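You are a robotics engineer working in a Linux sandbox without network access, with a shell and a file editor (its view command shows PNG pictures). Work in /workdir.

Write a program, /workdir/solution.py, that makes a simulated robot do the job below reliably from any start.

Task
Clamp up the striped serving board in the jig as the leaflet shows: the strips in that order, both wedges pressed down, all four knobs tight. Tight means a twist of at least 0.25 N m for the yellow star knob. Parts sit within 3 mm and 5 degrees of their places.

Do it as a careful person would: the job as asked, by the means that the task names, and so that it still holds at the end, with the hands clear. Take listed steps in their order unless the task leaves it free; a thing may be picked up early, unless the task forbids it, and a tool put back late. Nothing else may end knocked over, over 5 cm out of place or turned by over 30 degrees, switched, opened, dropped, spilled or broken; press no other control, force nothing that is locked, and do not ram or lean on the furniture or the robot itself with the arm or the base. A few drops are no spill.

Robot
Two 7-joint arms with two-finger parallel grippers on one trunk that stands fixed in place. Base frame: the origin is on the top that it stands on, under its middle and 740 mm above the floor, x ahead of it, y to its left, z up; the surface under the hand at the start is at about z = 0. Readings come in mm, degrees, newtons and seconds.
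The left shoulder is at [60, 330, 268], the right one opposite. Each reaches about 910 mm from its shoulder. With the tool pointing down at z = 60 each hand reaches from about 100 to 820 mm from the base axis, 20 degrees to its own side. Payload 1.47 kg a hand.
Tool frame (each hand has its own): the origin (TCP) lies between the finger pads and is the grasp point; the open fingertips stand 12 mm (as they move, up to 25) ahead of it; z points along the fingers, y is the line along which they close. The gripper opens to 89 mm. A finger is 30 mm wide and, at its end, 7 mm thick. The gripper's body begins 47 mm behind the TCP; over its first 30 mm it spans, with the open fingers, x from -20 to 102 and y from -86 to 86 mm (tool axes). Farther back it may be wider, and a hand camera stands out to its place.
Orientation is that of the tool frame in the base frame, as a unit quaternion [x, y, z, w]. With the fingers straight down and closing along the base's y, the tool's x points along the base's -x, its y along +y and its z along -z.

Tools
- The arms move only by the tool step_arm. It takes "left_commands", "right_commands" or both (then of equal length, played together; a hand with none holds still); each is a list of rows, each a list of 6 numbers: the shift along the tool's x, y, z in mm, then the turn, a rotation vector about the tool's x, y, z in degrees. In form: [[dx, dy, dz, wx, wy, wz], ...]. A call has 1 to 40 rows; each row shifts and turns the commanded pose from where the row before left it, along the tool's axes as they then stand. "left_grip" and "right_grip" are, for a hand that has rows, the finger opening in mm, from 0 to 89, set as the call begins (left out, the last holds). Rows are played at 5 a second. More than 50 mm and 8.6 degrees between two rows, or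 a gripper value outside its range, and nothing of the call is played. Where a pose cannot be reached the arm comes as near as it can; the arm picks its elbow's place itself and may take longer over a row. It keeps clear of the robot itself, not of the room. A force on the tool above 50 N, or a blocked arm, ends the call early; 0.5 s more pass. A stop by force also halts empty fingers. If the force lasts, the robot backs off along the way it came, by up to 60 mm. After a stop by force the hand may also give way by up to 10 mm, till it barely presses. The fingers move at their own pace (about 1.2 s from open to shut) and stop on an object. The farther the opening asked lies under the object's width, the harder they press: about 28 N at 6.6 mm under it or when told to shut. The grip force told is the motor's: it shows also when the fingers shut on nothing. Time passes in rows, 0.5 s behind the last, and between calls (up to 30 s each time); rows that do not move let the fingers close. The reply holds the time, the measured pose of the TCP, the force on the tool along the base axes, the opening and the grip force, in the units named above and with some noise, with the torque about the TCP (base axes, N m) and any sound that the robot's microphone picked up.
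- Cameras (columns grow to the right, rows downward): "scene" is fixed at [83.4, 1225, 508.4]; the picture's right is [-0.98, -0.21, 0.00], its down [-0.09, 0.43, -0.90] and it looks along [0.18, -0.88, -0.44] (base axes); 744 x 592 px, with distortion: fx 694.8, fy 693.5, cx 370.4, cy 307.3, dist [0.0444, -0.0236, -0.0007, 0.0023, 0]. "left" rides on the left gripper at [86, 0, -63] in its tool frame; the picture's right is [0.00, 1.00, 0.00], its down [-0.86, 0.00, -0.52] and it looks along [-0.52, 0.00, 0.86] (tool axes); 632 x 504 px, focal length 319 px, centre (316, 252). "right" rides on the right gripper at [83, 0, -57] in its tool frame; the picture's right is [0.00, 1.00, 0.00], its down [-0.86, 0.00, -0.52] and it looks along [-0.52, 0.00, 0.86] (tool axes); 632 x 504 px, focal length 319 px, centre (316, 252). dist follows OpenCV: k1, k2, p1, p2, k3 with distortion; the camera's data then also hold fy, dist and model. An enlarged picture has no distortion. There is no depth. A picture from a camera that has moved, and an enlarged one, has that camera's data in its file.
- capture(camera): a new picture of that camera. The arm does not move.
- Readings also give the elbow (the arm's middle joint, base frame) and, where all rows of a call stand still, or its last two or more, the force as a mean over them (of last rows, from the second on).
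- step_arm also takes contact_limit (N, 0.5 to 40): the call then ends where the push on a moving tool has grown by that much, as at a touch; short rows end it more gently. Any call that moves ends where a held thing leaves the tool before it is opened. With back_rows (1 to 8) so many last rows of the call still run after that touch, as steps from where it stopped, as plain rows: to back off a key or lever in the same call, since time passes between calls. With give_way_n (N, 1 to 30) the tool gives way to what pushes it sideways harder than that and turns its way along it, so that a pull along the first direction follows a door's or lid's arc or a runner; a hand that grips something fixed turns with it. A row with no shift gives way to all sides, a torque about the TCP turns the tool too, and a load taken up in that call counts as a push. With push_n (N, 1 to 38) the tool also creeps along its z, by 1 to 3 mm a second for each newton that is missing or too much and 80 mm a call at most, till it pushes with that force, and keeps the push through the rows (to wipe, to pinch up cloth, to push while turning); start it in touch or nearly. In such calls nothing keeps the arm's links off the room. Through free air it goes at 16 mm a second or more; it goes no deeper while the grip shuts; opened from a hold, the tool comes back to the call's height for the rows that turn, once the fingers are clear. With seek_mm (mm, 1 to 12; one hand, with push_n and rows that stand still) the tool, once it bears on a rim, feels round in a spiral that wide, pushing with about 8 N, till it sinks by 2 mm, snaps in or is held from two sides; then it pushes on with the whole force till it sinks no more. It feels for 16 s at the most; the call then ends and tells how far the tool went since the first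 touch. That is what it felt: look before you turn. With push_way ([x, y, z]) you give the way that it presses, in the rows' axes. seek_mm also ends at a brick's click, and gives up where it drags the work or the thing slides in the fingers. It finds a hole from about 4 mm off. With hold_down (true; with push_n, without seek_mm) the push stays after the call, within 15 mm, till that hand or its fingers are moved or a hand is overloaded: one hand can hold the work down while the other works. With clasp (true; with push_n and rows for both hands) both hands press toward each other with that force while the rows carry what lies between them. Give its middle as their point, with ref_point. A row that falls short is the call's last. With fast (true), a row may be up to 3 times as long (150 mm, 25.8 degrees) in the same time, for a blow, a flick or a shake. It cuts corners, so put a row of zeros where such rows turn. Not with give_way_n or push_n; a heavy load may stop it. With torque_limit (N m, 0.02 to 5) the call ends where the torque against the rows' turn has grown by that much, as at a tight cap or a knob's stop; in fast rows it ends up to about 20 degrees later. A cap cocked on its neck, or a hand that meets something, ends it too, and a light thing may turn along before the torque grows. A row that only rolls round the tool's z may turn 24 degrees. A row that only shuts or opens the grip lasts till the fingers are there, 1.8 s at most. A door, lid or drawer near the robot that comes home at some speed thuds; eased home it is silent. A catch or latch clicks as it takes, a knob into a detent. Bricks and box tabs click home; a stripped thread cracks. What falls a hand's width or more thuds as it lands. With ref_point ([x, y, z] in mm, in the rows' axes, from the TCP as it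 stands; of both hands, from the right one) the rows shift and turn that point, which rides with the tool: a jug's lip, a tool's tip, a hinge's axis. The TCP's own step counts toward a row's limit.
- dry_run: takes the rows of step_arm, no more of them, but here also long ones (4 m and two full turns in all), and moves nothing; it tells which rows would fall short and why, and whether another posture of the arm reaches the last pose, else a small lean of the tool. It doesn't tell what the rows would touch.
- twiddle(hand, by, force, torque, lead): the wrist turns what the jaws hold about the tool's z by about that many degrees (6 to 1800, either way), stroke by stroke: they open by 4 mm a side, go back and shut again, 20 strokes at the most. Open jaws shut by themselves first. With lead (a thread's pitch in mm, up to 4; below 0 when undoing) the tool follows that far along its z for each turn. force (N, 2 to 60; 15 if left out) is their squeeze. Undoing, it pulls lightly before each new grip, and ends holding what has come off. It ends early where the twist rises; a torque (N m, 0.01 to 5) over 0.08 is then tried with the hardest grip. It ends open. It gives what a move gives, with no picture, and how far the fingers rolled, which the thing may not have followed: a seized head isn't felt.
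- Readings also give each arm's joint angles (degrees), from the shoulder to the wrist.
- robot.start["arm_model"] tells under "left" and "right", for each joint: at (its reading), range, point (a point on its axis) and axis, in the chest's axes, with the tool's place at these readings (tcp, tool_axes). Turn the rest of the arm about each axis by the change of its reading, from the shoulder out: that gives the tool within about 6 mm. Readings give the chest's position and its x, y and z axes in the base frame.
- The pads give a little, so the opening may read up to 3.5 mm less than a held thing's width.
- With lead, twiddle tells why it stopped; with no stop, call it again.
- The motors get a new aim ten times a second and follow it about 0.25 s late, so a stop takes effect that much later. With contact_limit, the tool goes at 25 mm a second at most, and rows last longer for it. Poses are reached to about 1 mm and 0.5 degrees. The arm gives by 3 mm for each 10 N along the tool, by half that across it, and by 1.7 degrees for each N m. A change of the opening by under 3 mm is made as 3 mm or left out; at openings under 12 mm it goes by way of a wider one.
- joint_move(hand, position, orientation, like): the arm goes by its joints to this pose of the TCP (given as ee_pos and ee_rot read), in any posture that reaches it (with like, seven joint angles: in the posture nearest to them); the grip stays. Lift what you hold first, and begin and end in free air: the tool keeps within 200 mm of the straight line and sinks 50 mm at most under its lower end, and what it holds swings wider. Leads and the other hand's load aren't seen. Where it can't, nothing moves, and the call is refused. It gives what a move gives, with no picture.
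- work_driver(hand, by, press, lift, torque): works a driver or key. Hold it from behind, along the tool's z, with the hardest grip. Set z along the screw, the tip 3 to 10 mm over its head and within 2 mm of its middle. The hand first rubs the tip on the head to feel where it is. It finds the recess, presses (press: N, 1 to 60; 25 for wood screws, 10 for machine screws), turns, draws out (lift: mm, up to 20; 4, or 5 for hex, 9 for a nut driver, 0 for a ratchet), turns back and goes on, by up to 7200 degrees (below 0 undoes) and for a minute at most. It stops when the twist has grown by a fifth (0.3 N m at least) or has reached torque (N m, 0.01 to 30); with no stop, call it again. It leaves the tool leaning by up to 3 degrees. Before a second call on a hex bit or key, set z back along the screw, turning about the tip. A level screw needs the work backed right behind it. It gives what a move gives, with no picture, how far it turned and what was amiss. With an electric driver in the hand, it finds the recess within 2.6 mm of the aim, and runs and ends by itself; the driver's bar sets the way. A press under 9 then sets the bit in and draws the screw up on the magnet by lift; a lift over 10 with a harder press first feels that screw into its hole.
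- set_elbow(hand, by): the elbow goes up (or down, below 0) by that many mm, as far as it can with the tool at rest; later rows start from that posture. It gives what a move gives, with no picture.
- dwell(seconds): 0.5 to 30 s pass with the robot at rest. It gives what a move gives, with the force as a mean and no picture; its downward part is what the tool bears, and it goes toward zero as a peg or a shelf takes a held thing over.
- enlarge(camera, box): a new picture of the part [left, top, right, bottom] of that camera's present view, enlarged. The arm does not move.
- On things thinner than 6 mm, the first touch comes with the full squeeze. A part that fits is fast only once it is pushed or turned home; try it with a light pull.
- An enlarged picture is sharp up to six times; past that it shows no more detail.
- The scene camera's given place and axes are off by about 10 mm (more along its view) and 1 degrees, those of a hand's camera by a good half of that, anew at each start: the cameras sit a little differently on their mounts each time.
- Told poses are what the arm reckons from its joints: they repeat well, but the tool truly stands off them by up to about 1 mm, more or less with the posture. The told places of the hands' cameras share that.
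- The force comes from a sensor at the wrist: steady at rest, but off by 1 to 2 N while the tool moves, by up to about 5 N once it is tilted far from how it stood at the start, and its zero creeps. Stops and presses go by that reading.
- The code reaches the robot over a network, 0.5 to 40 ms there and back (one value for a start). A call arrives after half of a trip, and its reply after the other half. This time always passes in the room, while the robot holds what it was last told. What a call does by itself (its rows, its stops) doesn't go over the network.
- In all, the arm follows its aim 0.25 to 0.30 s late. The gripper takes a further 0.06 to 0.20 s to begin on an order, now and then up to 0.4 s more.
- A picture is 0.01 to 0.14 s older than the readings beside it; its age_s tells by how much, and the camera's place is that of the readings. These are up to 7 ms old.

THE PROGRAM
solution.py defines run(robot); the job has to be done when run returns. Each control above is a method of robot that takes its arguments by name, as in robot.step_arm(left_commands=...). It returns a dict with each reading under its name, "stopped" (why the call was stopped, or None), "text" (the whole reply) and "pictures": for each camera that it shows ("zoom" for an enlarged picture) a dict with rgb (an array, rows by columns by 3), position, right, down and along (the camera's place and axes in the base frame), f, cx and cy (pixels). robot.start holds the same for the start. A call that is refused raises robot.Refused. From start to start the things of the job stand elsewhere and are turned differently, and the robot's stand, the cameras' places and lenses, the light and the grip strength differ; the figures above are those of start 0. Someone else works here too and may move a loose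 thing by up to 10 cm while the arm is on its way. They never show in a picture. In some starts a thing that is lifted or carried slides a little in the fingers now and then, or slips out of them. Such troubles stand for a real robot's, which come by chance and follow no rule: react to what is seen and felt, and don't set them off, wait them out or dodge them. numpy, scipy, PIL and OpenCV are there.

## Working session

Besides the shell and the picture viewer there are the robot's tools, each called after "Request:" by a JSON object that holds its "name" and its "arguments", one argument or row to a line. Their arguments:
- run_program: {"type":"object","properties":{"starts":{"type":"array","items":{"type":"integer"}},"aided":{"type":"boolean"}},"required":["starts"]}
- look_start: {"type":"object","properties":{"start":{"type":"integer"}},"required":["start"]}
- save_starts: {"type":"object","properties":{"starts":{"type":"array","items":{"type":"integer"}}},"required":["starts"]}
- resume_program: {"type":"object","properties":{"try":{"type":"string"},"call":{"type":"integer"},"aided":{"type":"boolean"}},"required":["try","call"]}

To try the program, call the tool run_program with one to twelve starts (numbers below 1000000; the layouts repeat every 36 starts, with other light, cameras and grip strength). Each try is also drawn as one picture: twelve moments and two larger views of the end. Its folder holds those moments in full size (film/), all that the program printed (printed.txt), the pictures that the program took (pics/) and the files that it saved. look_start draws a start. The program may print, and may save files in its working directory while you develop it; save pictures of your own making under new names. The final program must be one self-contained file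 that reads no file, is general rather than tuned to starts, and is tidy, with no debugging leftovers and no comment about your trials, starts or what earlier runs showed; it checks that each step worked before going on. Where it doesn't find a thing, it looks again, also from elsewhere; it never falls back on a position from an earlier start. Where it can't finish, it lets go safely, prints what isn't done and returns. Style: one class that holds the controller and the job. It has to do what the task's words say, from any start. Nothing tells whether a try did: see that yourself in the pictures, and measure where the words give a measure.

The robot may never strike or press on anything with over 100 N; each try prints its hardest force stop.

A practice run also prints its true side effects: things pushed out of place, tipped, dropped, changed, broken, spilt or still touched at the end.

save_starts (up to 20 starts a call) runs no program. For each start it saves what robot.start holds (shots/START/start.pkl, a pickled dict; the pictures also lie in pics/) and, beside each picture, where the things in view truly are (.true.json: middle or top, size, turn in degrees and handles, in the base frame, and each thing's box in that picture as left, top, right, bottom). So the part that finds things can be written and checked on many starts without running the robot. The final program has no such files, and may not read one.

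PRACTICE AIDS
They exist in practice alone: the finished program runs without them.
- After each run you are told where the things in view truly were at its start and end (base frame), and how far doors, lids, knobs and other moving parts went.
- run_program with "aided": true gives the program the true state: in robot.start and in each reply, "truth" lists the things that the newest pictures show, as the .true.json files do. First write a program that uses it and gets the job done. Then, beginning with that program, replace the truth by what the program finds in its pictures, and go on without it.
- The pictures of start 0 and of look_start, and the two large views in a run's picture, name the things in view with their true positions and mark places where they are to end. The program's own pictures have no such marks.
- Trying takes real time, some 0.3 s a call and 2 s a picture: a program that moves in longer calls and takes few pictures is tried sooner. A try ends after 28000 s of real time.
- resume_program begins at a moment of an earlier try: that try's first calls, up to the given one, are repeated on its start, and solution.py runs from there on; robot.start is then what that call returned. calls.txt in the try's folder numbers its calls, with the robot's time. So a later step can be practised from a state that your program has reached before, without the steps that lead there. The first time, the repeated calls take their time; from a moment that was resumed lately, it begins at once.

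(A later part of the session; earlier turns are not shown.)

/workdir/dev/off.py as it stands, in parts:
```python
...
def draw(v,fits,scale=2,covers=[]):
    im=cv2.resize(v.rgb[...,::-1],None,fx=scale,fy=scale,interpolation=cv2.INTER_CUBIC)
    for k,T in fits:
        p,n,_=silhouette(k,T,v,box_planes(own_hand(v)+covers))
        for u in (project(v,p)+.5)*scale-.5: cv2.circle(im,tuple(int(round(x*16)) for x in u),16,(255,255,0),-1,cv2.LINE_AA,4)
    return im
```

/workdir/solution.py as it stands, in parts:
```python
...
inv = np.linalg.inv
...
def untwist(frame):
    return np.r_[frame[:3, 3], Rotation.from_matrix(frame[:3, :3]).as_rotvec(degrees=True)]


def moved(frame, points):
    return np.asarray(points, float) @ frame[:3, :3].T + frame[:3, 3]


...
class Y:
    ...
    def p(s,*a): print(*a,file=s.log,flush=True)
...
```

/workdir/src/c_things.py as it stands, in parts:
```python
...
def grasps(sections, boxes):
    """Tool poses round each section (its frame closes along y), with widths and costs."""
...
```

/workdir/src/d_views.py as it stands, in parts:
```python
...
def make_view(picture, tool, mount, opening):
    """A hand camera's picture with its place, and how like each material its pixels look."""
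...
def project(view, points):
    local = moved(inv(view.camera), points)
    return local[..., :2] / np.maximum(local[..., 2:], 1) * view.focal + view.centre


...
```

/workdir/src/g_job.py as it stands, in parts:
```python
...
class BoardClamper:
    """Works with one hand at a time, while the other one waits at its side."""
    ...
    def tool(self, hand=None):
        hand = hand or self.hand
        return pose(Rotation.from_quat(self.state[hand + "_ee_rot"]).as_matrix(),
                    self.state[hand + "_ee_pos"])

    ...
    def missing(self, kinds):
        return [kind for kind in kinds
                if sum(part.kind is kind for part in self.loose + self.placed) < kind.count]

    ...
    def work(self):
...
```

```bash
        self.room = find_leaflet(views[-1], self.jig) + carried(shift(y=self.jig[1, 3]), [
            block((150, 1200), (side * 720, side * 1200), (0, 320)) for side in (-1, 1)])
        for hand in sorted(HANDS, key=lambda hand: hand != self.hand):
            self.use(hand)
            side = 1 if hand == "left" else -1
            own = [self.look_over(330, self.jig[1, 3] + side * 330, 440, hands=[hand])]
            own += [view for view in views if view.hand == hand]
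            self.calibrate(own)
            for view in own:
                self.notice(view)
        self.search(KINDS)

    def inspect(self, part):
        """Looks closely at a loose part from two sides to settle what it is and how it lies."""
        points = moved(part.frame, np.vstack([corners(box) for box in part.kind.boxes]))
        distance = 140 + part.kind.size.max() / 2
        views = [self.look_at(points, distance, part)]
        if part.kind.size.max() < 100:
            views.append(self.look_at(points, distance, part, views, [self.hand]))
        self.forget(part)
        outline, covers = project(views[-1], moved(part.frame, part.kind.points)), self.covers()
        fit = best_fit([(part.kind, part.frame)] + [
            (kind, frame) for kind in KINDS if family(kind) == family(part.kind)
            for frame in guesses(kind, views[-1], outline, 0)], views, covers, 14)
        if fit.score > 0.6:
            fit.distance = 0
            self.loose.append(fit)
        self.notice(views[-1])

    def sits(self, kind, goal):
        """Looks whether a part of this kind is at its place in the jig, and lists it if so."""
        points = moved(self.jig @ goal, np.vstack([corners(box) for box in kind.boxes]))
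        points[:, 2] = max(points[:, 2].max(), BOARD) + 2
        view = self.look_at(points, 260)
        self.track_jig(view)
        fit = fit_part(kind, self.jig @ goal, [view], self.covers(), 4)
        distance, angle = apart(self.jig @ goal, fit.frame)
        if fit.agreement < 0.6 or distance > 3 or angle > 3 and kind is not KNOB:
            self.notice(view)
            return False
        self.placed.append(Record(kind=kind, frame=self.jig @ goal))
        return True

    # ------------------------------------------------------------ planning a part's way

    def pick_costs(self, hand, part, frame):
        return grasp_costs(self.arms[hand], part.kind, frame, self.obstacles(part, hand),
                           part.kind.grasps.cost, 7)

    def place_costs(self, hand, part, goal, costs):
        """For each of the kind's twins, the costs of its grasps with the part set into the jig."""
        kind, obstacles = part.kind, self.obstacles(part, hand)
        if kind is KNOB:
            costs = np.where(kind.grasps.frame[:, 2, 2] < -0.999, costs, np.inf)
        if kind is OAK:
            ahead = -inv(kind.grasps.frame)[:, 0, 3]
            costs = costs + abs(ahead - 45) / 45
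        return np.array([grasp_costs(self.arms[hand], kind, self.jig @ goal @ twin, obstacles, costs, 5)
                         for twin in kind.twins])

    def direct_plan(self, part, frame, goal):
        """The best way for one hand to take a part that lies at frame to its goal."""
        plans = []
        for hand in HANDS:
            costs = self.place_costs(hand, part, goal, self.pick_costs(hand, part, frame))
            twin, grasp = np.unravel_index(costs.argmin(), costs.shape)
            plans.append(Record(part=part, hand=hand, grasp=grasp, twin=part.kind.twins[twin], spot=None,
                                cost=costs.min() + 0.3 * (hand != self.hand)))
        return min(plans, key=lambda plan: plan.cost)

    def free_spots(self, part, rest):
        """Frames on the table where a part could lie with room round it, handy ones first."""
        ys = self.jig[1, 3] + np.arange(-480, 481, 40)
        frames = np.array([shift(x, y) @ turn(z=yaw) @ rest for x, y, yaw in product(
            range(160, 521, 40), ys, range(0, 360, 30))])
        room = clearance(frames, part.kind.boxes, self.covers(part))
        costs = norm(frames[:, :2, 3] - (330, self.jig[1, 3] / 2), axis=1) / 8 - np.minimum(room, 45)
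        spots = []
        for k in np.argsort(costs):
            if room[k] > 20 and all(np.dot(apart(frames[k], spot), (1, 1.5)) > 100 for spot in spots):
                spots.append(frames[k])
                if len(spots) == 16:
                    break
        return spots

    def relay_plan(self, part, goal):
        """The best way to lay a part down elsewhere, so that it can go to its goal from there."""
        best = Record(cost=np.inf)
        picks = {hand: self.pick_costs(hand, part, part.frame) for hand in HANDS}
        for spot in self.free_spots(part, part.kind.rests[0]):
            for hand, twin in product(HANDS, part.kind.twins[:4]):
                costs = grasp_costs(self.arms[hand], part.kind, spot @ twin,
                                    self.obstacles(part, hand), picks[hand], 7)
                if costs.min() < best.cost - 4:
                    cost = costs.min() + self.direct_plan(part, spot, goal).cost + 3
                    if cost < best.cost:
                        best = Record(part=part, hand=hand, grasp=costs.argmin(), spot=spot @ twin,
                                      cost=cost)
            if best.cost < 9:
                break
        return best

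    def plan(self, kind, goal):
        parts = [part for part in self.loose if part.kind is kind]
        plans = [self.direct_plan(part, part.frame, goal) for part in parts]
        if not any(plan.cost < 7 for plan in plans):
            plans += [self.relay_plan(part, goal) for part in parts]
        best = min(plans, key=lambda plan: plan.cost - (plan.cost < np.inf and plan.part.distance == 0),
                   default=None)
        if not best or np.isinf(best.cost):
            raise RuntimeError(f"no {kind.name} can be taken")
        return best

    # ------------------------------------------------------------ handling parts

    def pick(self, plan):
        part, kind = plan.part, plan.part.kind
        grasp, width = kind.grasps.frame[plan.grasp], kind.grasps.width[plan.grasp]
        self.use(plan.hand)
        room = clearance(raised(part.frame @ grasp, 8), hand_boxes(width + 7), self.obstacles(part))[0]
        self.grip(width + 7 + 2 * np.clip(room - 3, 0, 5))
        self.travel(raised(part.frame @ grasp, 55))
        view = self.look()
        fit = fit_part(kind, part.frame, [view], self.covers(part), 6, (4, 4, 0.3, 0.2, 0.2, 4))
        if fit.agreement < 0.6:
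            part.distance = np.inf
            raise RuntimeError(f"the {kind.name} isn't where it was seen")
        part.frame, part.distance = fit.frame, np.inf
        self.reach(raised(part.frame @ grasp, 40))
        if self.feel(part.frame @ grasp, 6, 25) > 3:
            raise RuntimeError("the fingers met something")
        self.grip(width - 8)
        if abs(self.reading("opening") - width) > 2.5:
            raise RuntimeError(f"the fingers didn't shut on the {kind.name}")
        offset = untwist(inv(self.tool()) @ part.frame @ grasp) * (1, 0, 1, 0, 1, 0)
        self.forget(part)
        self.load = Record(kind=kind, width=width, held=twist(offset) @ inv(grasp))
        self.rise(55)

    def release(self, spare):
        width, self.load = self.load.width, None
        self.grip(width + spare)

    def track_load(self, view):
        """Sees how the load now sits between the pads."""
        fit = fit_part(self.load.kind, view.tool @ self.load.held, [view], self.covers(), 9,
                       (4, 0.3, 4, 0.2, 4, 0.2), view.tool[:3, :3])
        if fit.agreement > 0.5:
            self.load.held = inv(view.tool) @ fit.frame

    def put_down(self, spot):
        self.travel(raised(spot @ inv(self.load.held), 55))
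        self.track_load(self.look())
        target = spot @ inv(self.load.held)
        self.reach(raised(target, 40))
        if self.feel(raised(target, -5), 5, 20) > 11:
            raise RuntimeError("something lies in the way")
        self.loose.append(Record(kind=self.load.kind, frame=spot, distance=np.inf))
        self.release(12)
        self.rise(55)

    def fetch(self, kind, goal):
        """Brings a part over its goal in the jig; returns the goal turned as the part is held."""
        for _ in range(12):
            if not any(part.kind is kind for part in self.loose):
                self.search([kind])
            plan = self.plan(kind, goal)
            if plan.part.distance > 0:
                self.use(plan.hand)
                self.inspect(plan.part)
                continue
            self.pick(plan)
            if plan.spot is not None:
                self.put_down(plan.spot)
                continue
            goal = goal @ plan.twin
            self.travel(raised(self.jig @ goal @ inv(self.load.held), 70))
            view = self.look()
            self.track_jig(view)
            self.track_load(view)
            return goal
        raise RuntimeError(f"the {kind.name} couldn't be brought to the jig")

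    def insert(self, goal, depth, offsets):
        """Lowers the load to its goal; where it catches within that depth, tries beside it."""
        height = depth + 12
        for x, y in [(0, 0)] + offsets:
            target = self.jig @ shift(x, y) @ goal @ inv(self.load.held)
            self.reach(raised(target, height))
            height = self.feel(raised(target, -4), 5, depth + 8) - 4
            if height < 2.5:
                return
            self.rise(5)
            height += 5
        raise RuntimeError(f"the {self.load.kind.name} doesn't go in")

    def recover(self):
        """Gets the hand clear and empty after something went wrong."""
        if not self.load and self.tool()[2, 3] < 150:
            self.grip(self.reading("opening") + 8)
        self.move(raised(self.tool(), max(150 - self.tool()[2, 3], 0)))
        if self.load:
            part = Record(kind=self.load.kind)
            for spot, twin in product(self.free_spots(part, part.kind.rests[0]), part.kind.twins):
                tool = (spot @ twin @ inv(self.load.held))[None]
                if tool[0, 2, 2] < -0.5 and self.pose_costs(
                        self.hand, tool, hand_boxes(self.load.width + 12), 1)[0] < 5:
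                    self.put_down(spot @ twin)
                    break
        else:
            self.notice(self.look_over(*self.tool()[:2, 3], 300))

    # ------------------------------------------------------------ the steps of the job

    def lay_strip(self, number):
        """Sets a strip down with room for a finger, then pushes it against the others."""
        kind = STRIPS[number]
        width = kind.size[1]
        back = FENCE - sum(strip.size[1] for strip in STRIPS[:number + 1])
        goal = shift(0, back + width / 2, FLOOR + kind.size[2] / 2)
        self.insert(self.fetch(kind, shift(y=-18) @ goal), 12, [(3, 0), (-3, 0), (6, 0), (-6, 0)])
        self.release(5)
        self.rise(60)
        tips, thickness = (BOARD - 6.5, 7.2) if number == len(STRIPS) - 1 else (FLOOR + 4, 13.3)
        behind = self.jig @ shift(0, back - 22 - thickness, tips + fingertip(0))
        behind = self.go_to_any([behind @ downward(yaw) for yaw in (0, 180)], 0, 55)
        if self.feel(behind, 5, 30) > 3:
            raise RuntimeError("there is no room behind the strip")
        toward = self.jig[:3, 1]
        left = self.feel(shift(*26 * toward) @ behind, 7, 30) - 4
        self.move(shift(*-4 * toward) @ self.tool())
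        self.rise(60)
        if abs(left) > 3 or not self.sits(kind, goal):
            raise RuntimeError(f"the {kind.name} isn't in its place")

    def lay_pressure_bar(self):
        back = FENCE - sum(strip.size[1] for strip in STRIPS)
        goal = shift(0, back - 10, FLOOR + 12)
        self.insert(self.fetch(PRESSURE_BAR, shift(y=-6) @ goal), 12, [(3, 0), (-3, 0), (6, 0), (-6, 0)])
        self.move(raised(self.tool(), 2))
        self.feel(shift(*10 * self.jig[:3, 1]) @ self.tool(), 8, 12)
        self.release(12)
        self.rise(60)
        if not self.sits(PRESSURE_BAR, goal):
            raise RuntimeError("the pressure bar isn't in its place")

    def set_wedge(self, x):
        goal = shift(x, -78.5, 58)
        self.insert(self.fetch(WEDGE, shift(0, -1, 4) @ goal), 30,
                    [(1.5, 0), (-1.5, 0), (0, -1.5), (0, 1.5), (3, 0), (-3, 0)])
        self.release(10)
        self.rise(60)
        if not self.sits(WEDGE, raised(goal, 2)):
            raise RuntimeError("the wedge isn't in its guide")

    def press_wedge(self, x):
        top = self.jig @ shift(x, -78.5, 88 + fingertip(0))
        top = self.go_to_any([top @ downward(yaw) for yaw in range(0, 360, 90)], 0, 25)
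        self.feel(raised(top, -4), 6, 30)
        self.play([STILL] * 12, push_n=36)
        self.move(raised(top, 25))
        self.reach(raised(top, 25), exact=False)

    def lay_oak_bar(self, x):
        goal = shift(x, 0, BOARD + 9) @ turn(z=90)
        self.insert(self.fetch(OAK, goal), 28, [(x, y) for x, y in ring(2.5, np.arange(0, 360, 60), 0)[:, :2]])
        self.release(12)
        self.rise(60)
        if not self.sits(OAK, goal):
            raise RuntimeError("the oak bar isn't on its studs")

    def roll_range(self, hand, axis):
        """The longest run of rolls about an upright axis, 18 degrees apart, that a hand can take."""
        frames = np.array([axis @ downward(yaw) for yaw in range(0, 360, 18)])
        joints, costs = inverse(self.arms[hand], frames)
        obstacles = self.stand + self.room
        free = (costs < 3) & (abs(joints[:, 6]) < 160) & (clearance(frames, hand_boxes(54), obstacles) > 8)
        order = np.argsort(joints[:, 6])
        runs = np.split(order, np.flatnonzero(~free[order]))
        best = max(([k for k in run if free[k]] for run in runs), key=len)
        return frames[best]

    def screw(self, axis, angle, **options):
        """Rolls the tool about the stud's axis and follows the thread."""
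        start = self.tool()
        count = int(abs(angle) / 22) + 1
        frames = [axis @ shift(z=-PITCH * a / 360 * bool(self.load)) @ turn(z=-a) @ inv(axis) @ start
                  for a in np.linspace(0, angle, count + 1)]
        return self.play(rows_along(frames, 40, 23), **options)

    def start_knob(self, stud):
        goal = self.fetch(KNOB, shift(*stud, STUD_TOP + 11))
        for _ in range(3):
            target = self.jig @ goal @ inv(self.load.held)
            self.reach(raised(target, 10))
            self.feel(raised(target, -4), 4, 15)
            self.play([STILL] * 5, push_n=8, seek_mm=5)
            raise SystemExit

    def attempt(self, name, step, *arguments):
        for _ in range(5):
            try:
                return step(*arguments)
            except RuntimeError as trouble:
                print(f"{name}: {trouble}.")
            try:
                self.recover()
            except RuntimeError as trouble:
                print(f"{name}: {trouble}.")
        raise RuntimeError(name)

    def steps(self):
        return ([("Finding the jig and the parts", self.survey)]
                + [(f"Laying strip {k + 1}", self.lay_strip, k) for k in range(len(STRIPS))]
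                + [("Laying the pressure bar", self.lay_pressure_bar)]
                + [("Setting a wedge", self.set_wedge, x) for x in GUIDES]
                + [("Pressing a wedge", self.press_wedge, x) for x in GUIDES]
                + [("Laying an oak bar", self.lay_oak_bar, x) for x in (-96, 96)])

    def work(self):
        steps = self.steps()
        try:
            while steps:
                self.attempt(*steps[0])
                steps.pop(0)
        except RuntimeError:
            print("Not done:", "; ".join(step[0].lower() for step in steps))
        self.travel(self.parking(self.hand))


def run(robot):
    BoardClamper(robot).work()
E
python3 - <<'E'
p='/workdir/src/g_job.py'; s=open(p).read()
s=s.replace('''        return make_view(picture, self.tool(), self.mounts[self.hand], self.reading("opening"))
''','''        view = make_view(picture, self.tool(), self.mounts[self.hand], self.reading("opening"))
        view.hand = self.hand
        return view
''')
s=s.replace('''        for frame in (self.tool(), goal):
            frame = raised(frame, max(370 - frame[2, 3], 0))
            posture, cost = inverse(self.arms[self.hand], frame)
''','''        frame = raised(goal, max(370 - goal[2, 3], 0))
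        posture, cost = inverse(self.arms[self.hand], frame)
''')
open(p,'w').write(s)
p='/workdir/src/c_things.py'; s=open(p).read()
s=s.replace("FLOOR, FENCE, BOARD, STUD_TOP = 28.0, 93.0, 53.0, 79.0","FLOOR, FENCE, BOARD, STUD_TOP, PITCH = 28.0, 93.0, 53.0, 79.0, 1.25")
open(p,'w').write(s)
E
cat > dev/t_plan.py <<'E'
"""offline: plan every layout from its true places"""
exec(open('/workdir/dev/off.py').read())
class Fake:
    Refused=ValueError
    def __init__(s,n): s.start=pickle.load(open(f'/workdir/shots/{n}/start.pkl','rb'))
def world(n):
    c=BoardClamper(Fake(n)); L=layout(n); j=[t for t in L if t['name']=='clamping jig'][0]
    c.jig=shift(*j['centre'][:2])@turn(z=j['yaw'])
    c.room=carried(shift(605,c.jig[1,3])@turn(y=24),[block((0,200),(-250,250),(0,305))])
    c.loose=[Record(kind=TK[t['name']],frame=true_pose(t),distance=0) for t in L if t['name'] in TK]
    for h in HANDS:
        T=c.parking(h); c.state[h+'_ee_pos']=T[:3,3]; c.state[h+'_ee_rot']=Rotation.from_matrix(T[:3,:3]).as_quat(); c.state[h+'_joint angles']=inverse(c.arms[h],T)[0][0]
    return c
def goals():
    G=[];b=FENCE
    for k in STRIPS: b-=k.size[1]; g=shift(0,b+k.size[1]/2,40.5); G.append((k,shift(y=-18)@g,g))
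    g=shift(0,b-10,40); G.append((PRESSURE_BAR,shift(y=-6)@g,g))
    G+=[(WEDGE,shift(x,-79.5,62),shift(x,-78.5,58)) for x in GUIDES]
    G+=[(OAK,)+(shift(x,0,62)@turn(z=90),)*2 for x in(-96,96)]
    G+=[(KNOB,shift(*s,90),shift(*s,82)) for s in STUDS]
    return G
if __name__=='__main__':
  for n in list(map(int,sys.argv[1:])) or range(36):
    c=world(n); out=[]; t0=time.time()
    for k,g,end in goals():
        if not any(p.kind is k for p in c.loose): out.append('-')
        else:
            try:
                p=c.plan(k,g); c.hand=p.hand; c.forget(p.part)
                T=p.part.frame@k.grasps.frame[p.grasp]; tilt=np.degrees(np.arccos(-min(1,T[2,2]) if T[2,2]>-1 else 1))
                out.append('%s%s%.0f'%(p.hand[0],'' if p.spot is None else 'RELAY',p.cost)+('/%.0f'%tilt if tilt>1 else ''))
            except RuntimeError: out.append('FAIL%s%s'%(k.name,[p.frame[:2,3].tolist() for p in c.loose if p.kind is k]))
        c.placed.append(Record(kind=k,frame=c.jig@end))
    print(n,' '.join(out),'%.0fs'%(time.time()-t0),flush=True)
E
time python3 dev/t_plan.py 0 4 6 15
```

```text
0 l1 l1 l1 l1 l1 l1 l1 l0 r7/52 rRELAY9/23 l1 r1 r0 l0 r1 - 55s
4 l1 l1 l1 l1 l1 l1 l1 l0 l4/37 rRELAY7/8 r1 r1 l3 rRELAY3/15 rRELAY4/15 - 28s
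6 l1 l1 l1 l1 r1 r1 r1 r0 l5/37 lRELAY7/7 r1 r1 r0 r0 lRELAY6/30 - 22s
15 r1 r1 r1 r1 l1 r1 r1 r0 r4/37 lRELAY8/8 r1 r1 l1 l1 rRELAY5/15 - 22s
real	2m8.078s
user	2m6.216s
sys	0m1.944s
```

```bash
cd /workdir; (python3 dev/t_plan.py > /tmp/plan.txt 2>&1 &) 
cat > dev/hook.py <<'E'


# ---- development hook (not part of the final program)
import pickle, time, sys, os, traceback, builtins
np.set_printoptions(suppress=True, precision=1, linewidth=200)
_log = open('log.txt', 'w'); _n = [0, 0]; _t0 = time.time()
def L(*a): builtins.print(*a, file=_log, flush=True)
def print(*a): builtins.print(*a); L('##', *a)
def _who():
    f = sys._getframe(2); out = []
    while f and len(out) < 12:
        if f.f_code.co_name in BoardClamper.__dict__ and f.f_code.co_name not in ('play', 'call', 'work', 'attempt', 'move'): out.append(f.f_code.co_name)
        f = f.f_back
    return '<'.join(out[:4])
_call = BoardClamper.call
def call(self, control, **k):
    _n[0] += 1; who = _who(); h = self.hand; err = None
    try: r = _call(self, control, **k)
    except RuntimeError as e: err = e; r = dict(self.state); L(_n[0], 'EXC', e, e.__cause__)
    S = self.state; rows = k.get(h + '_commands', [])
    opts = {a: b for a, b in k.items() if not a.endswith('_commands') and a not in ('camera', 'hand', 'orientation', 'like')}
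    if control == 'dry_run':
        if 'every row' not in r['text']: L(_n[0], 'dry', who, r['text'][:330].replace('\n', ' '))
    elif control != 'capture':
        extra = ' | '.join(l for l in r['text'].split('\n') if not l.startswith(('left_', 'right_', 'chest', 'time_s', 'left joints', 'right joints', 'stopped', 'stops so')))
        L(_n[0], '%.0f/%.0f' % (S['time_s'], time.time() - _t0), h[0], control[:4], who, len(rows), opts or '', 'p', S[h + '_ee_pos'], 'F', S[h + '_contact_force'], 'o', S[h + '_opening'], 'q', np.int32(S[h + '_joint angles']), (r.get('stopped') or '')[:110], extra[:250])
    if err: raise err
    return r
BoardClamper.call = call
_look = BoardClamper.look
def look(self):
    v = _look(self); _n[1] += 1; v.n = _n[0]; os.makedirs('v', exist_ok=True)
    L(_n[0], 'LOOK', sys._getframe(1).f_code.co_name, sys._getframe(2).f_code.co_name)
    cv2.imwrite('v/%04d.png' % v.n, v.rgb[..., ::-1])
    lite = lambda P: [(KINDS.index(p.kind), p.frame) for p in P]
    pickle.dump(dict(tool=v.tool, mount=self.mounts[self.hand], hand=self.hand, opening=v.opening, jig=self.jig, loose=lite(self.loose), placed=lite(self.placed),
                     load=self.load and (KINDS.index(self.load.kind), self.load.held), who=sys._getframe(1).f_code.co_name + '<' + sys._getframe(2).f_code.co_name, truth=self.state.get('truth')), open('v/%04d.pkl' % v.n, 'wb'))
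    return v
BoardClamper.look = look
_fit = fit_part
def fit_part(kind, frame, *a, **k):
    f = _fit(kind, frame, *a, **k); who = sys._getframe(1).f_code.co_name
    if who in ('pick', 'track_load', 'sits'): L('   fit', who, kind.name, '%.2f %.2f' % (f.score, f.agreement), untwist(inv(frame) @ f.frame))
    return f
def _wrap(name, show):
    old = getattr(BoardClamper, name)
    def new(self, *a, **k):
        j = self.jig; r = old(self, *a, **k); L('  ', name, show(self, r, j, *a)); return r
    setattr(BoardClamper, name, new)
_ls = lambda s: ' '.join('%s(%.0f,%.0f,%.0f)' % (p.kind.name[:4], *p.frame[:3, 3]) for p in s.loose)
_wrap('track_jig', lambda s, r, j, *a: (r, untwist(inv(j) @ s.jig)[[0, 1, 5]]))
_wrap('calibrate', lambda s, r, j, *a: (untwist(s.mounts[s.hand]), untwist(s.jig)))
_wrap('survey', lambda s, r, j, *a: (_ls(s), [k.name for k in s.missing(KINDS)], s.room[0][0][:3, 3]))
_wrap('inspect', lambda s, r, j, *a: _ls(s))
_wrap('feel', lambda s, r, j, *a: '%.1f' % r)
_wrap('plan', lambda s, r, j, *a: (r.part.kind.name, r.part.frame[:3, 3], r.hand, round(float(r.cost), 1), r.spot is not None and r.spot[:3, 3], untwist(r.part.kind.grasps.frame[r.grasp])))
_att = BoardClamper.attempt
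def attempt(self, name, step, *a):
    L('==== %s %s call %d' % (name, a, _n[0]))
    lite = lambda P: [dict(vars(p), kind=KINDS.index(p.kind)) for p in P]
    pickle.dump(dict(start=self.robot.start if 'arm_model' in self.robot.start else self._start, hand=self.hand, jig=self.jig, mounts=self.mounts, room=self.room, loose=lite(self.loose), placed=lite(self.placed), k=self._k), open('state_%d.pkl' % _n[0], 'wb'))
    self._k += 1
    if STOP is not None and self._k > STOP: raise SystemExit
    return _att(self, name, step, *a)
BoardClamper.attempt = attempt
def run(robot):
    class R:
        def __getattr__(s, n): return getattr(robot, n)
    r = R(); st = None
    if 'arm_model' not in robot.start:
        st = pickle.load(open(RESUME, 'rb')); r.start = st['start']; _n[0] = int(RESUME.split('_')[-1][:-4])
    c = BoardClamper(r); c._k = 0
    if st:
        c.state.update(robot.start); c._k = st['k']
        for a in ('hand', 'jig', 'mounts', 'room'): setattr(c, a, st[a])
        for a in ('loose', 'placed'): setattr(c, a, [Record(**dict(p, kind=KINDS[p['kind']])) for p in st[a]])
        steps = c.steps()[st['k']:]; c.steps = lambda: steps
    try: c.work()
    except SystemExit: pass
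    except Exception: print(traceback.format_exc())
    L('END', time.time() - _t0)
E
cat > dev/build.sh <<'E'
#!/bin/bash
# build.sh final | build.sh [STOP [RESUME]]
cd /workdir
cat src/[a-z]_*.py > solution.py
if [ "$1" != final ]; then printf '\nSTOP = %s\nRESUME = "/workdir/%s"\n' "${1:-None}" "$2" >> solution.py; cat dev/hook.py >> solution.py; fi
python3 -c "import ast;ast.parse(open('solution.py').read())"
E
chmod +x dev/build.sh
cat > dev/sv.py <<'E'
"""sv.py run out cols scale n... : logged views with the model drawn in"""
exec(open('/workdir/dev/off.py').read())
def logged(run,n):
    d=pickle.load(open(f'{run}/v/{n:04d}.pkl','rb')); rgb=cv2.imread(f'{run}/v/{n:04d}.png')[...,::-1].copy()
    return make_view(dict(rgb=rgb,f=319.2,cx=316,cy=252),d['tool'],d['mount'],d['opening']),d
if __name__=='__main__':
    run,out,cols,sc=sys.argv[1],sys.argv[2],int(sys.argv[3]),float(sys.argv[4]); ims=[]
    ns=[int(a) for a in sys.argv[5:]] or sorted(int(f[-8:-4]) for f in glob.glob(run+'/v/*.pkl'))
    for n in ns:
        v,d=logged(run,n); P=[(KINDS[k],T) for k,T in d['loose']+d['placed']]
        if d['load']: P.append((KINDS[d['load'][0]],v.tool@d['load'][1]))
        im=draw(v,P,2)
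        if d['jig'] is not None:
            for u in (project(v,moved(d['jig'],SCREWS))+.5)*2-.5: cv2.circle(im,tuple(int(x) for x in np.clip(u,-99,9999)),3,(255,0,255),-1)
        im=cv2.resize(im,None,fx=sc/2,fy=sc/2,interpolation=cv2.INTER_AREA); cv2.putText(im,f"{n} {d['who']}",(4,14),0,.5,(255,0,255)); ims.append(im)
    while len(ims)%cols: ims.append(ims[0]*0)
    cv2.imwrite(out,np.vstack([np.hstack(ims[i:i+cols]) for i in range(0,len(ims),cols)]))
E
dev/build.sh 3
```

```text
(no output)
```

Request:
{"name": "run_program", "arguments": {
  "starts": [0]
}}

```text
start 0: the program ran to its end; ended at 268 s after 156 calls; force stops 0; side effects: none; picture: runs/015_start0/film.png
truly, at the start (base frame, mm): clamping jig middle [387.0, 200.0, 40.0], turned -90.0 degrees; cherry strip middle [368.0, 503.0, 13.0], turned 4.0 degrees; narrow maple strip middle [416.0, 10.0, 13.0], turned -1.0 degrees; walnut strip middle [483.0, 406.0, 13.0], turned 0.0 degrees; wide maple strip middle [432.0, 579.0, 13.0], turned -9.0 degrees; walnut strip middle [274.0, 700.0, 13.0], turned -20.0 degrees; narrow maple strip middle [357.0, 449.0, 13.0], turned 0.0 degrees; cherry strip middle [412.0, -58.0, 13.0], turned -2.0 degrees; pressure bar middle [389.0, -115.0, 22.0], turned 5.0 degrees; wedge middle [163.0, 21.0, 7.0], turned 20.0 degrees; oak clamping bar middle [347.0, -175.0, 9.0], turned 89.0 degrees; wedge middle [104.0, -1.0, 7.0], turned -24.0 degrees; oak clamping bar middle [449.0, -289.0, 9.0], turned -112.0 degrees; yellow star knob middle [140.0, 117.0, 11.0], turned 166.0 degrees; yellow star knob middle [212.0, 339.0, 11.0], turned -106.0 degrees; yellow star knob middle [215.0, -39.0, 11.0], turned 39.0 degrees
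truly, at the end (base frame, mm): clamping jig middle [387.0, 200.0, 40.0], turned -90.0 degrees; cherry strip middle [368.0, 503.0, 13.0], turned 4.0 degrees; narrow maple strip middle [449.0, 199.0, 41.0], turned 90.0 degrees; walnut strip middle [483.0, 406.0, 13.0], turned 0.0 degrees; wide maple strip middle [432.0, 579.0, 13.0], turned -9.0 degrees; walnut strip middle [274.0, 700.0, 13.0], turned -20.0 degrees; narrow maple strip middle [357.0, 449.0, 13.0], turned 0.0 degrees; cherry strip middle [468.0, 200.0, 41.0], turned 90.0 degrees; pressure bar middle [389.0, -115.0, 22.0], turned 5.0 degrees; wedge middle [163.0, 21.0, 7.0], turned 20.0 degrees; oak clamping bar middle [347.0, -175.0, 9.0], turned 89.0 degrees; wedge middle [104.0, -1.0, 7.0], turned -24.0 degrees; oak clamping bar middle [449.0, -289.0, 9.0], turned -112.0 degrees; yellow star knob middle [140.0, 117.0, 11.0], turned 166.0 degrees; yellow star knob middle [212.0, 339.0, 11.0], turned -106.0 degrees; yellow star knob middle [215.0, -39.0, 11.0], turned 39.0 degrees
```

```bash
cd /workdir; cut -c1-230 runs/015_start0/log.txt | grep -v " step reach<travel" | head -120; cat /tmp/plan.txt
```

```text
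==== Finding the jig and the parts () call 0
1 1/1 l step reach<rise<survey 3  p [409.1, 522.6, 380.5] F [0.0, 0.2, 0.1] o 88.8 q [-56 -16  22 107   6  87 145]  
2 2/1 r step reach<rise<survey 2  p [461.0, 36.7, 380.6] F [-0.1, 0.0, -0.2] o 88.8 q [  38   15    5   72   -1   92 -136]  
9 LOOK look_at look_over
13 LOOK look_at look_over
17 LOOK calibrate new
21 LOOK calibrate new
24 LOOK calibrate new
27 LOOK calibrate new
30 LOOK calibrate new
   calibrate (array([ 79. ,  -7.7, -56.3, -24.3, -24. ,  87.4]), array([386.9, 200.2,   0. ,   0. ,   0. , -90. ]))
37 LOOK look_at look_over
40 LOOK calibrate new
43 LOOK calibrate new
47 LOOK calibrate new
50 LOOK calibrate new
53 LOOK calibrate new
   calibrate (array([ 95.2,  -1.8, -74.4, -24.6, -24. ,  87.3]), array([386.8, 200. ,   0. ,   0. ,   0. , -89.9]))
59 LOOK look_at look_over
62 LOOK look_at look_over
65 LOOK look_at look_over
68 LOOK look_at look_over
73 LOOK look_at look_over
78 LOOK look_at look_over
83 LOOK look_at look_over
90 LOOK look_at look_over
   survey ('waln(274,700,13) cher(367,504,13) narr(357,449,12) wide(432,579,12) knob(139,117,11) knob(87,217,11) knob(211,339,11) cher(412,-58,12) wedg(209,74,15) oak (346,-175,9) oak (448,-289,9) narr(415,10,13) pres(388,-115,12)
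==== Laying strip 1 (0,) call 90
   plan ('cherry strip', array([411.9, -58. ,  12.4]), 'left', 0.8, False, array([ -0. ,  -0. ,  18.9,   0. , 180. ,   0. ]))
93 LOOK look_at inspect
   inspect waln(274,700,13) cher(367,504,13) narr(357,449,12) wide(432,579,12) knob(139,117,11) knob(87,217,11) knob(211,339,11) wedg(209,74,15) oak (347,-175,9) oak (448,-289,9) narr(415,10,13) pres(388,-115,12) wedg(104,-1,7) we
   plan ('cherry strip', array([411.5, -57.6,  12.3]), 'left', 0.8, False, array([ -0. ,  -0. ,  18.9,   0. , 180. ,   0. ]))
94 176/129 l step grip<pick<fetch<lay_strip 1 {'left_grip': 41.0} p [375.0, -64.9, 199.5] F [0.0, 0.2, 0.4] o 41.2 q [ 33   1  23 124 -24  45  72]  
97 LOOK pick fetch
   fit pick cherry strip 0.81 0.99 [ 0.1  0.1  0.1  0.   0.1 -0.1]
98 179/131 l step reach<pick<fetch<lay_strip 2  p [411.4, -57.3, 71.6] F [0.0, 0.5, 0.5] o 41.2 q [ 31  23  17 115 -10  42  52]  
99 180/132 l step feel<pick<fetch<lay_strip 5 {'contact_limit': 6} p [411.3, -57.4, 55.9] F [0.1, 0.1, 0.4] o 41.2 q [ 31  25  17 115 -10  40  52]  
100 184/133 l step feel<pick<fetch<lay_strip 14 {'contact_limit': 6} p [411.3, -57.4, 31.2] F [0.1, 0.3, 0.4] o 41.2 q [ 31  28  16 116 -12  37  53]  
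   feel -0.1
101 186/135 l step grip<pick<fetch<lay_strip 1 {'left_grip': 16.0} p [411.4, -57.4, 31.2] F [0.3, 0.4, 0.5] o 24.0 q [ 31  28  16 116 -12  37  53]  
102 187/136 l step reach<rise<pick<fetch 3  p [411.1, -57.2, 86.7] F [0.0, 0.3, -0.7] o 24.0 q [ 30  21  18 114  -9  45  52]  
106 LOOK fetch lay_strip
   track_jig (True, array([-0.1,  0.6, -0.4]))
   fit track_load cherry strip 0.00 0.99 [ 0.   0.1 -0.4 -0.   0.1 -0. ]
107 193/142 l step reach<insert<lay_strip 3  p [449.7, 199.2, 83.5] F [0.1, 0.5, -0.7] o 24.0 q [ 16   3   2 140   0  37 107]  
108 194/143 l step feel<insert<lay_strip 3 {'contact_limit': 5} p [450.0, 199.2, 75.6] F [0.2, 0.3, -0.5] o 24.0 q [ 16   4   2 140   0  35 108]  
109 197/146 l step feel<insert<lay_strip 11 {'contact_limit': 5} p [450.7, 200.0, 59.3] F [-0.6, 0.2, 1.3] o 24.0 q [ 16   6   1 140   0  32 108] stopped in row 11 (left hand): the force on the tool changed by as much as was asked
   feel 3.6
110 198/147 l step grip<release<lay_strip 1 {'left_grip': 29.0} p [450.7, 200.0, 59.3] F [0.1, 0.3, 0.4] o 29.2 q [ 16   6   1 140   0  32 108]  
111 200/148 l step reach<rise<lay_strip 3  p [450.7, 200.5, 119.0] F [0.0, 0.2, 0.2] o 29.2 q [ 16  -1   2 138   0  43 107]  
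112 201/149 l step grip<go_to_any<lay_strip 1 {'left_grip': 0.0} p [450.7, 200.5, 118.9] F [-0.1, 0.3, 0.3] o 0.0 q [ 16  -1   2 138   0  43 107]  
115 204/151 l step feel<lay_strip 7 {'contact_limit': 5} p [421.0, 199.7, 86.2] F [0.2, 0.3, 0.5] o 0.0 q [ 16  -1   2 145   0  36 108]  
116 208/153 l step feel<lay_strip 16 {'contact_limit': 5} p [421.1, 199.8, 56.4] F [0.0, 0.1, 0.3] o 0.0 q [ 16   2   3 146  -1  30 110]  
   feel 0.1
117 211/157 l step feel<lay_strip 15 {'contact_limit': 7} p [442.9, 199.4, 56.7] F [-1.2, 0.4, 1.1] o 0.0 q [ 16   5   2 142   0  31 108] stopped in row 15 (left hand): the force on the tool changed by as much as was asked; the co
   feel 4.2
118 212/157 l step lay_strip 2  p [438.3, 199.7, 56.3] F [0.3, 0.2, 0.4] o 0.0 q [ 16   5   2 143   0  31 108]  
119 213/158 l step reach<rise<lay_strip 3  p [438.8, 200.0, 116.4] F [0.0, 0.4, 0.1] o 0.0 q [ 16  -3   2 140   0  42 108]  
120 215/159 l step grip<look_at<sits<lay_strip 1 {'left_grip': 89.0} p [438.6, 199.9, 116.3] F [-0.1, 0.3, 0.2] o 88.8 q [ 16  -3   2 140   0  42 108]  
123 LOOK look_at sits
   track_jig (True, array([ 0.4, -0.6,  0.4]))
   fit sits cherry strip 0.96 0.99 [-0.  -0.4  0.1  0.  -0.  -0. ]
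==== Laying strip 2 (1,) call 123
   plan ('narrow maple strip', array([415.3,  10.5,  12.5]), 'left', 0.8, False, array([ -0.,  -0.,  19.,   0., 180.,   0.]))
126 LOOK look_at inspect
   inspect waln(274,700,13) cher(367,504,13) narr(357,449,12) wide(432,579,12) knob(139,117,11) knob(87,217,11) knob(211,339,11) wedg(209,74,15) oak (347,-175,9) oak (448,-289,9) pres(388,-115,12) wedg(104,-1,7) wedg(162,20,7) kno
   plan ('narrow maple strip', array([415.4,  10. ,  12.6]), 'left', 0.8, False, array([ -0.,  -0.,  19.,   0., 180.,   0.]))
127 225/172 l step grip<pick<fetch<lay_strip 1 {'left_grip': 31.0} p [421.1, -25.4, 198.4] F [0.1, 0.2, 0.5] o 31.2 q [ 35  21  17  93 -18  82 147]  
130 LOOK pick fetch
   fit pick narrow maple strip 0.74 0.99 [-0.1 -0.4 -0.   0.   0.   0.1]
131 230/175 l step reach<pick<fetch<lay_strip 2  p [415.6, 9.9, 71.1] F [0.0, 0.3, 0.4] o 31.2 q [ 15  17  26 125 -12  39  50]  
132 232/176 l step feel<pick<fetch<lay_strip 4 {'contact_limit': 6} p [415.7, 10.6, 56.8] F [0.0, 0.3, 0.5] o 31.2 q [ 15  18  26 126 -13  37  51]  
133 235/178 l step feel<pick<fetch<lay_strip 14 {'contact_limit': 6} p [415.8, 10.3, 32.8] F [-0.2, 0.4, 0.6] o 31.2 q [ 17  22  24 126 -16  34  52]  
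   feel 1.2
134 237/179 l step grip<pick<fetch<lay_strip 1 {'left_grip': 6.0} p [415.8, 10.4, 31.7] F [-0.2, 0.5, 1.0] o 14.0 q [ 17  22  24 126 -16  34  52]  
135 238/180 l step reach<rise<pick<fetch 3  p [415.6, 10.8, 87.3] F [0.0, 0.2, -0.2] o 14.0 q [ 14  14  27 125 -10  41  48]  
139 LOOK fetch lay_strip
   track_jig (True, array([ 0.3,  0.2, -0.1]))
   fit track_load narrow maple strip 0.00 0.94 [ 0.  -0.  -0.4  0.  -0.3  0. ]
140 244/186 l step reach<insert<lay_strip 3  p [430.2, 200.0, 84.0] F [0.1, 0.1, -0.2] o 14.0 q [  3   0  16 143   0  36 109]  
141 245/187 l step feel<insert<lay_strip 3 {'contact_limit': 5} p [431.7, 200.1, 75.9] F [0.0, 0.2, -0.4] o 14.0 q [  3   1  15 143  -1  35 110]  
142 248/190 l step feel<insert<lay_strip 11 {'contact_limit': 5} p [430.6, 198.6, 59.6] F [-0.6, -0.3, 1.2] o 14.0 q [  3   3  15 144  -2  31 111] stopped in row 11 (left hand): the force on the tool changed by as much as was aske
   feel 3.6
143 249/191 l step grip<release<lay_strip 1 {'left_grip': 19.0} p [430.5, 198.6, 59.5] F [-0.1, 0.0, 0.4] o 19.2 q [  3   3  15 144  -2  31 111]  
144 250/192 l step reach<rise<lay_strip 3  p [430.3, 199.3, 119.4] F [0.0, -0.1, 0.6] o 19.2 q [  3  -5  15 142   1  43 108]  
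145 252/192 l step grip<go_to_any<lay_strip 1 {'left_grip': 0.0} p [430.3, 199.3, 119.3] F [0.0, -0.2, 0.6] o 0.0 q [  3  -5  15 142   1  43 108]  
148 255/194 l step feel<lay_strip 7 {'contact_limit': 5} p [406.7, 198.9, 85.8] F [0.2, 0.2, 0.6] o 0.0 q [  4  -4  16 148   2  35 108]  
149 258/196 l step feel<lay_strip 16 {'contact_limit': 5} p [406.9, 199.0, 56.4] F [-0.1, 0.1, 0.4] o 0.0 q [  4   0  16 149   0  30 110]  
   feel 0.1
150 262/200 l step feel<lay_strip 14 {'contact_limit': 7} p [428.7, 199.2, 55.8] F [-0.9, -0.1, 0.7] o 0.0 q [  3   4  15 144  -2  31 111] stopped in row 14 (left hand): the force on the tool changed by as much as was asked; the c
   feel 4.0
151 263/201 l step lay_strip 2  p [424.6, 199.1, 55.8] F [0.0, 0.2, 0.7] o 0.0 q [  3   3  15 145  -1  31 111]  
152 264/201 l step reach<rise<lay_strip 3  p [424.8, 198.7, 116.5] F [0.0, 0.2, 0.4] o 0.0 q [  3  -5  15 143   2  42 108]  
153 266/203 l step grip<look_at<sits<lay_strip 1 {'left_grip': 89.0} p [424.9, 198.7, 116.2] F [0.1, 0.3, 0.6] o 88.8 q [  3  -5  15 143   2  42 108]  
156 LOOK look_at sits
   track_jig (True, array([-0.4,  0. ,  0. ]))
   fit sits narrow maple strip 0.94 0.99 [ 1.2 -0.4  0.   0.  -0.  -0. ]
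==== Laying strip 3 (2,) call 156
END 204.2265431880951
0 l1 l1 l1 l1 l1 l1 l1 l0 r7/52 rRELAY9/23 l1 r1 r0 l0 r1 - 55s
1 l1 l1 l1 l1 l1 l1 r1 r0 l5/37 rRELAY7/8 r1 r1 r0 r0 r0 - 20s
2 l1 l1 l1 l1 l1 l1 l1 l0 l4/37 r4/37 r1 r1 r0 l0 rRELAY4/15 - 22s
3 l1 l1 l1 l1 l2 l1/15 l1 l0 l5/37 lRELAY8/8 l1 r1 r0 l2 lRELAY6/30 - 23s
4 l1 l1 l1 l1 l1 l1 l1 l0 l4/37 rRELAY7/8 r1 r1 l3 rRELAY3/15 rRELAY4/15 - 30s
5 l1 l1 l1 l1 l1 l1 l1 l0 lRELAY7/7 - l1 r1 rRELAY4/15 lRELAY4/15 rRELAY5/30 - 36s
6 l1 l1 l1 l1 r1 r1 r1 r0 l5/37 lRELAY7/7 r1 r1 r0 r0 lRELAY6/30 - 23s
```

```bash
cd /workdir; grep "  survey" runs/015_start0/log.txt; python3 dev/sv.py runs/015_start0 /tmp/a.jpg 4 0.72 9 13 17 21 24 27 30 37 59 62 65 68 93 97 106 123
```

```text
   survey ('waln(274,700,13) cher(367,504,13) narr(357,449,12) wide(432,579,12) knob(139,117,11) knob(87,217,11) knob(211,339,11) cher(412,-58,12) wedg(209,74,15) oak (346,-175,9) oak (448,-289,9) narr(415,10,13) pres(388,-115,12) wedg(104,-1,7) wedg(162,20,7) knob(213,-39,11)', ['walnut strip'], array([746.4, 195. ,  98.6]))
```

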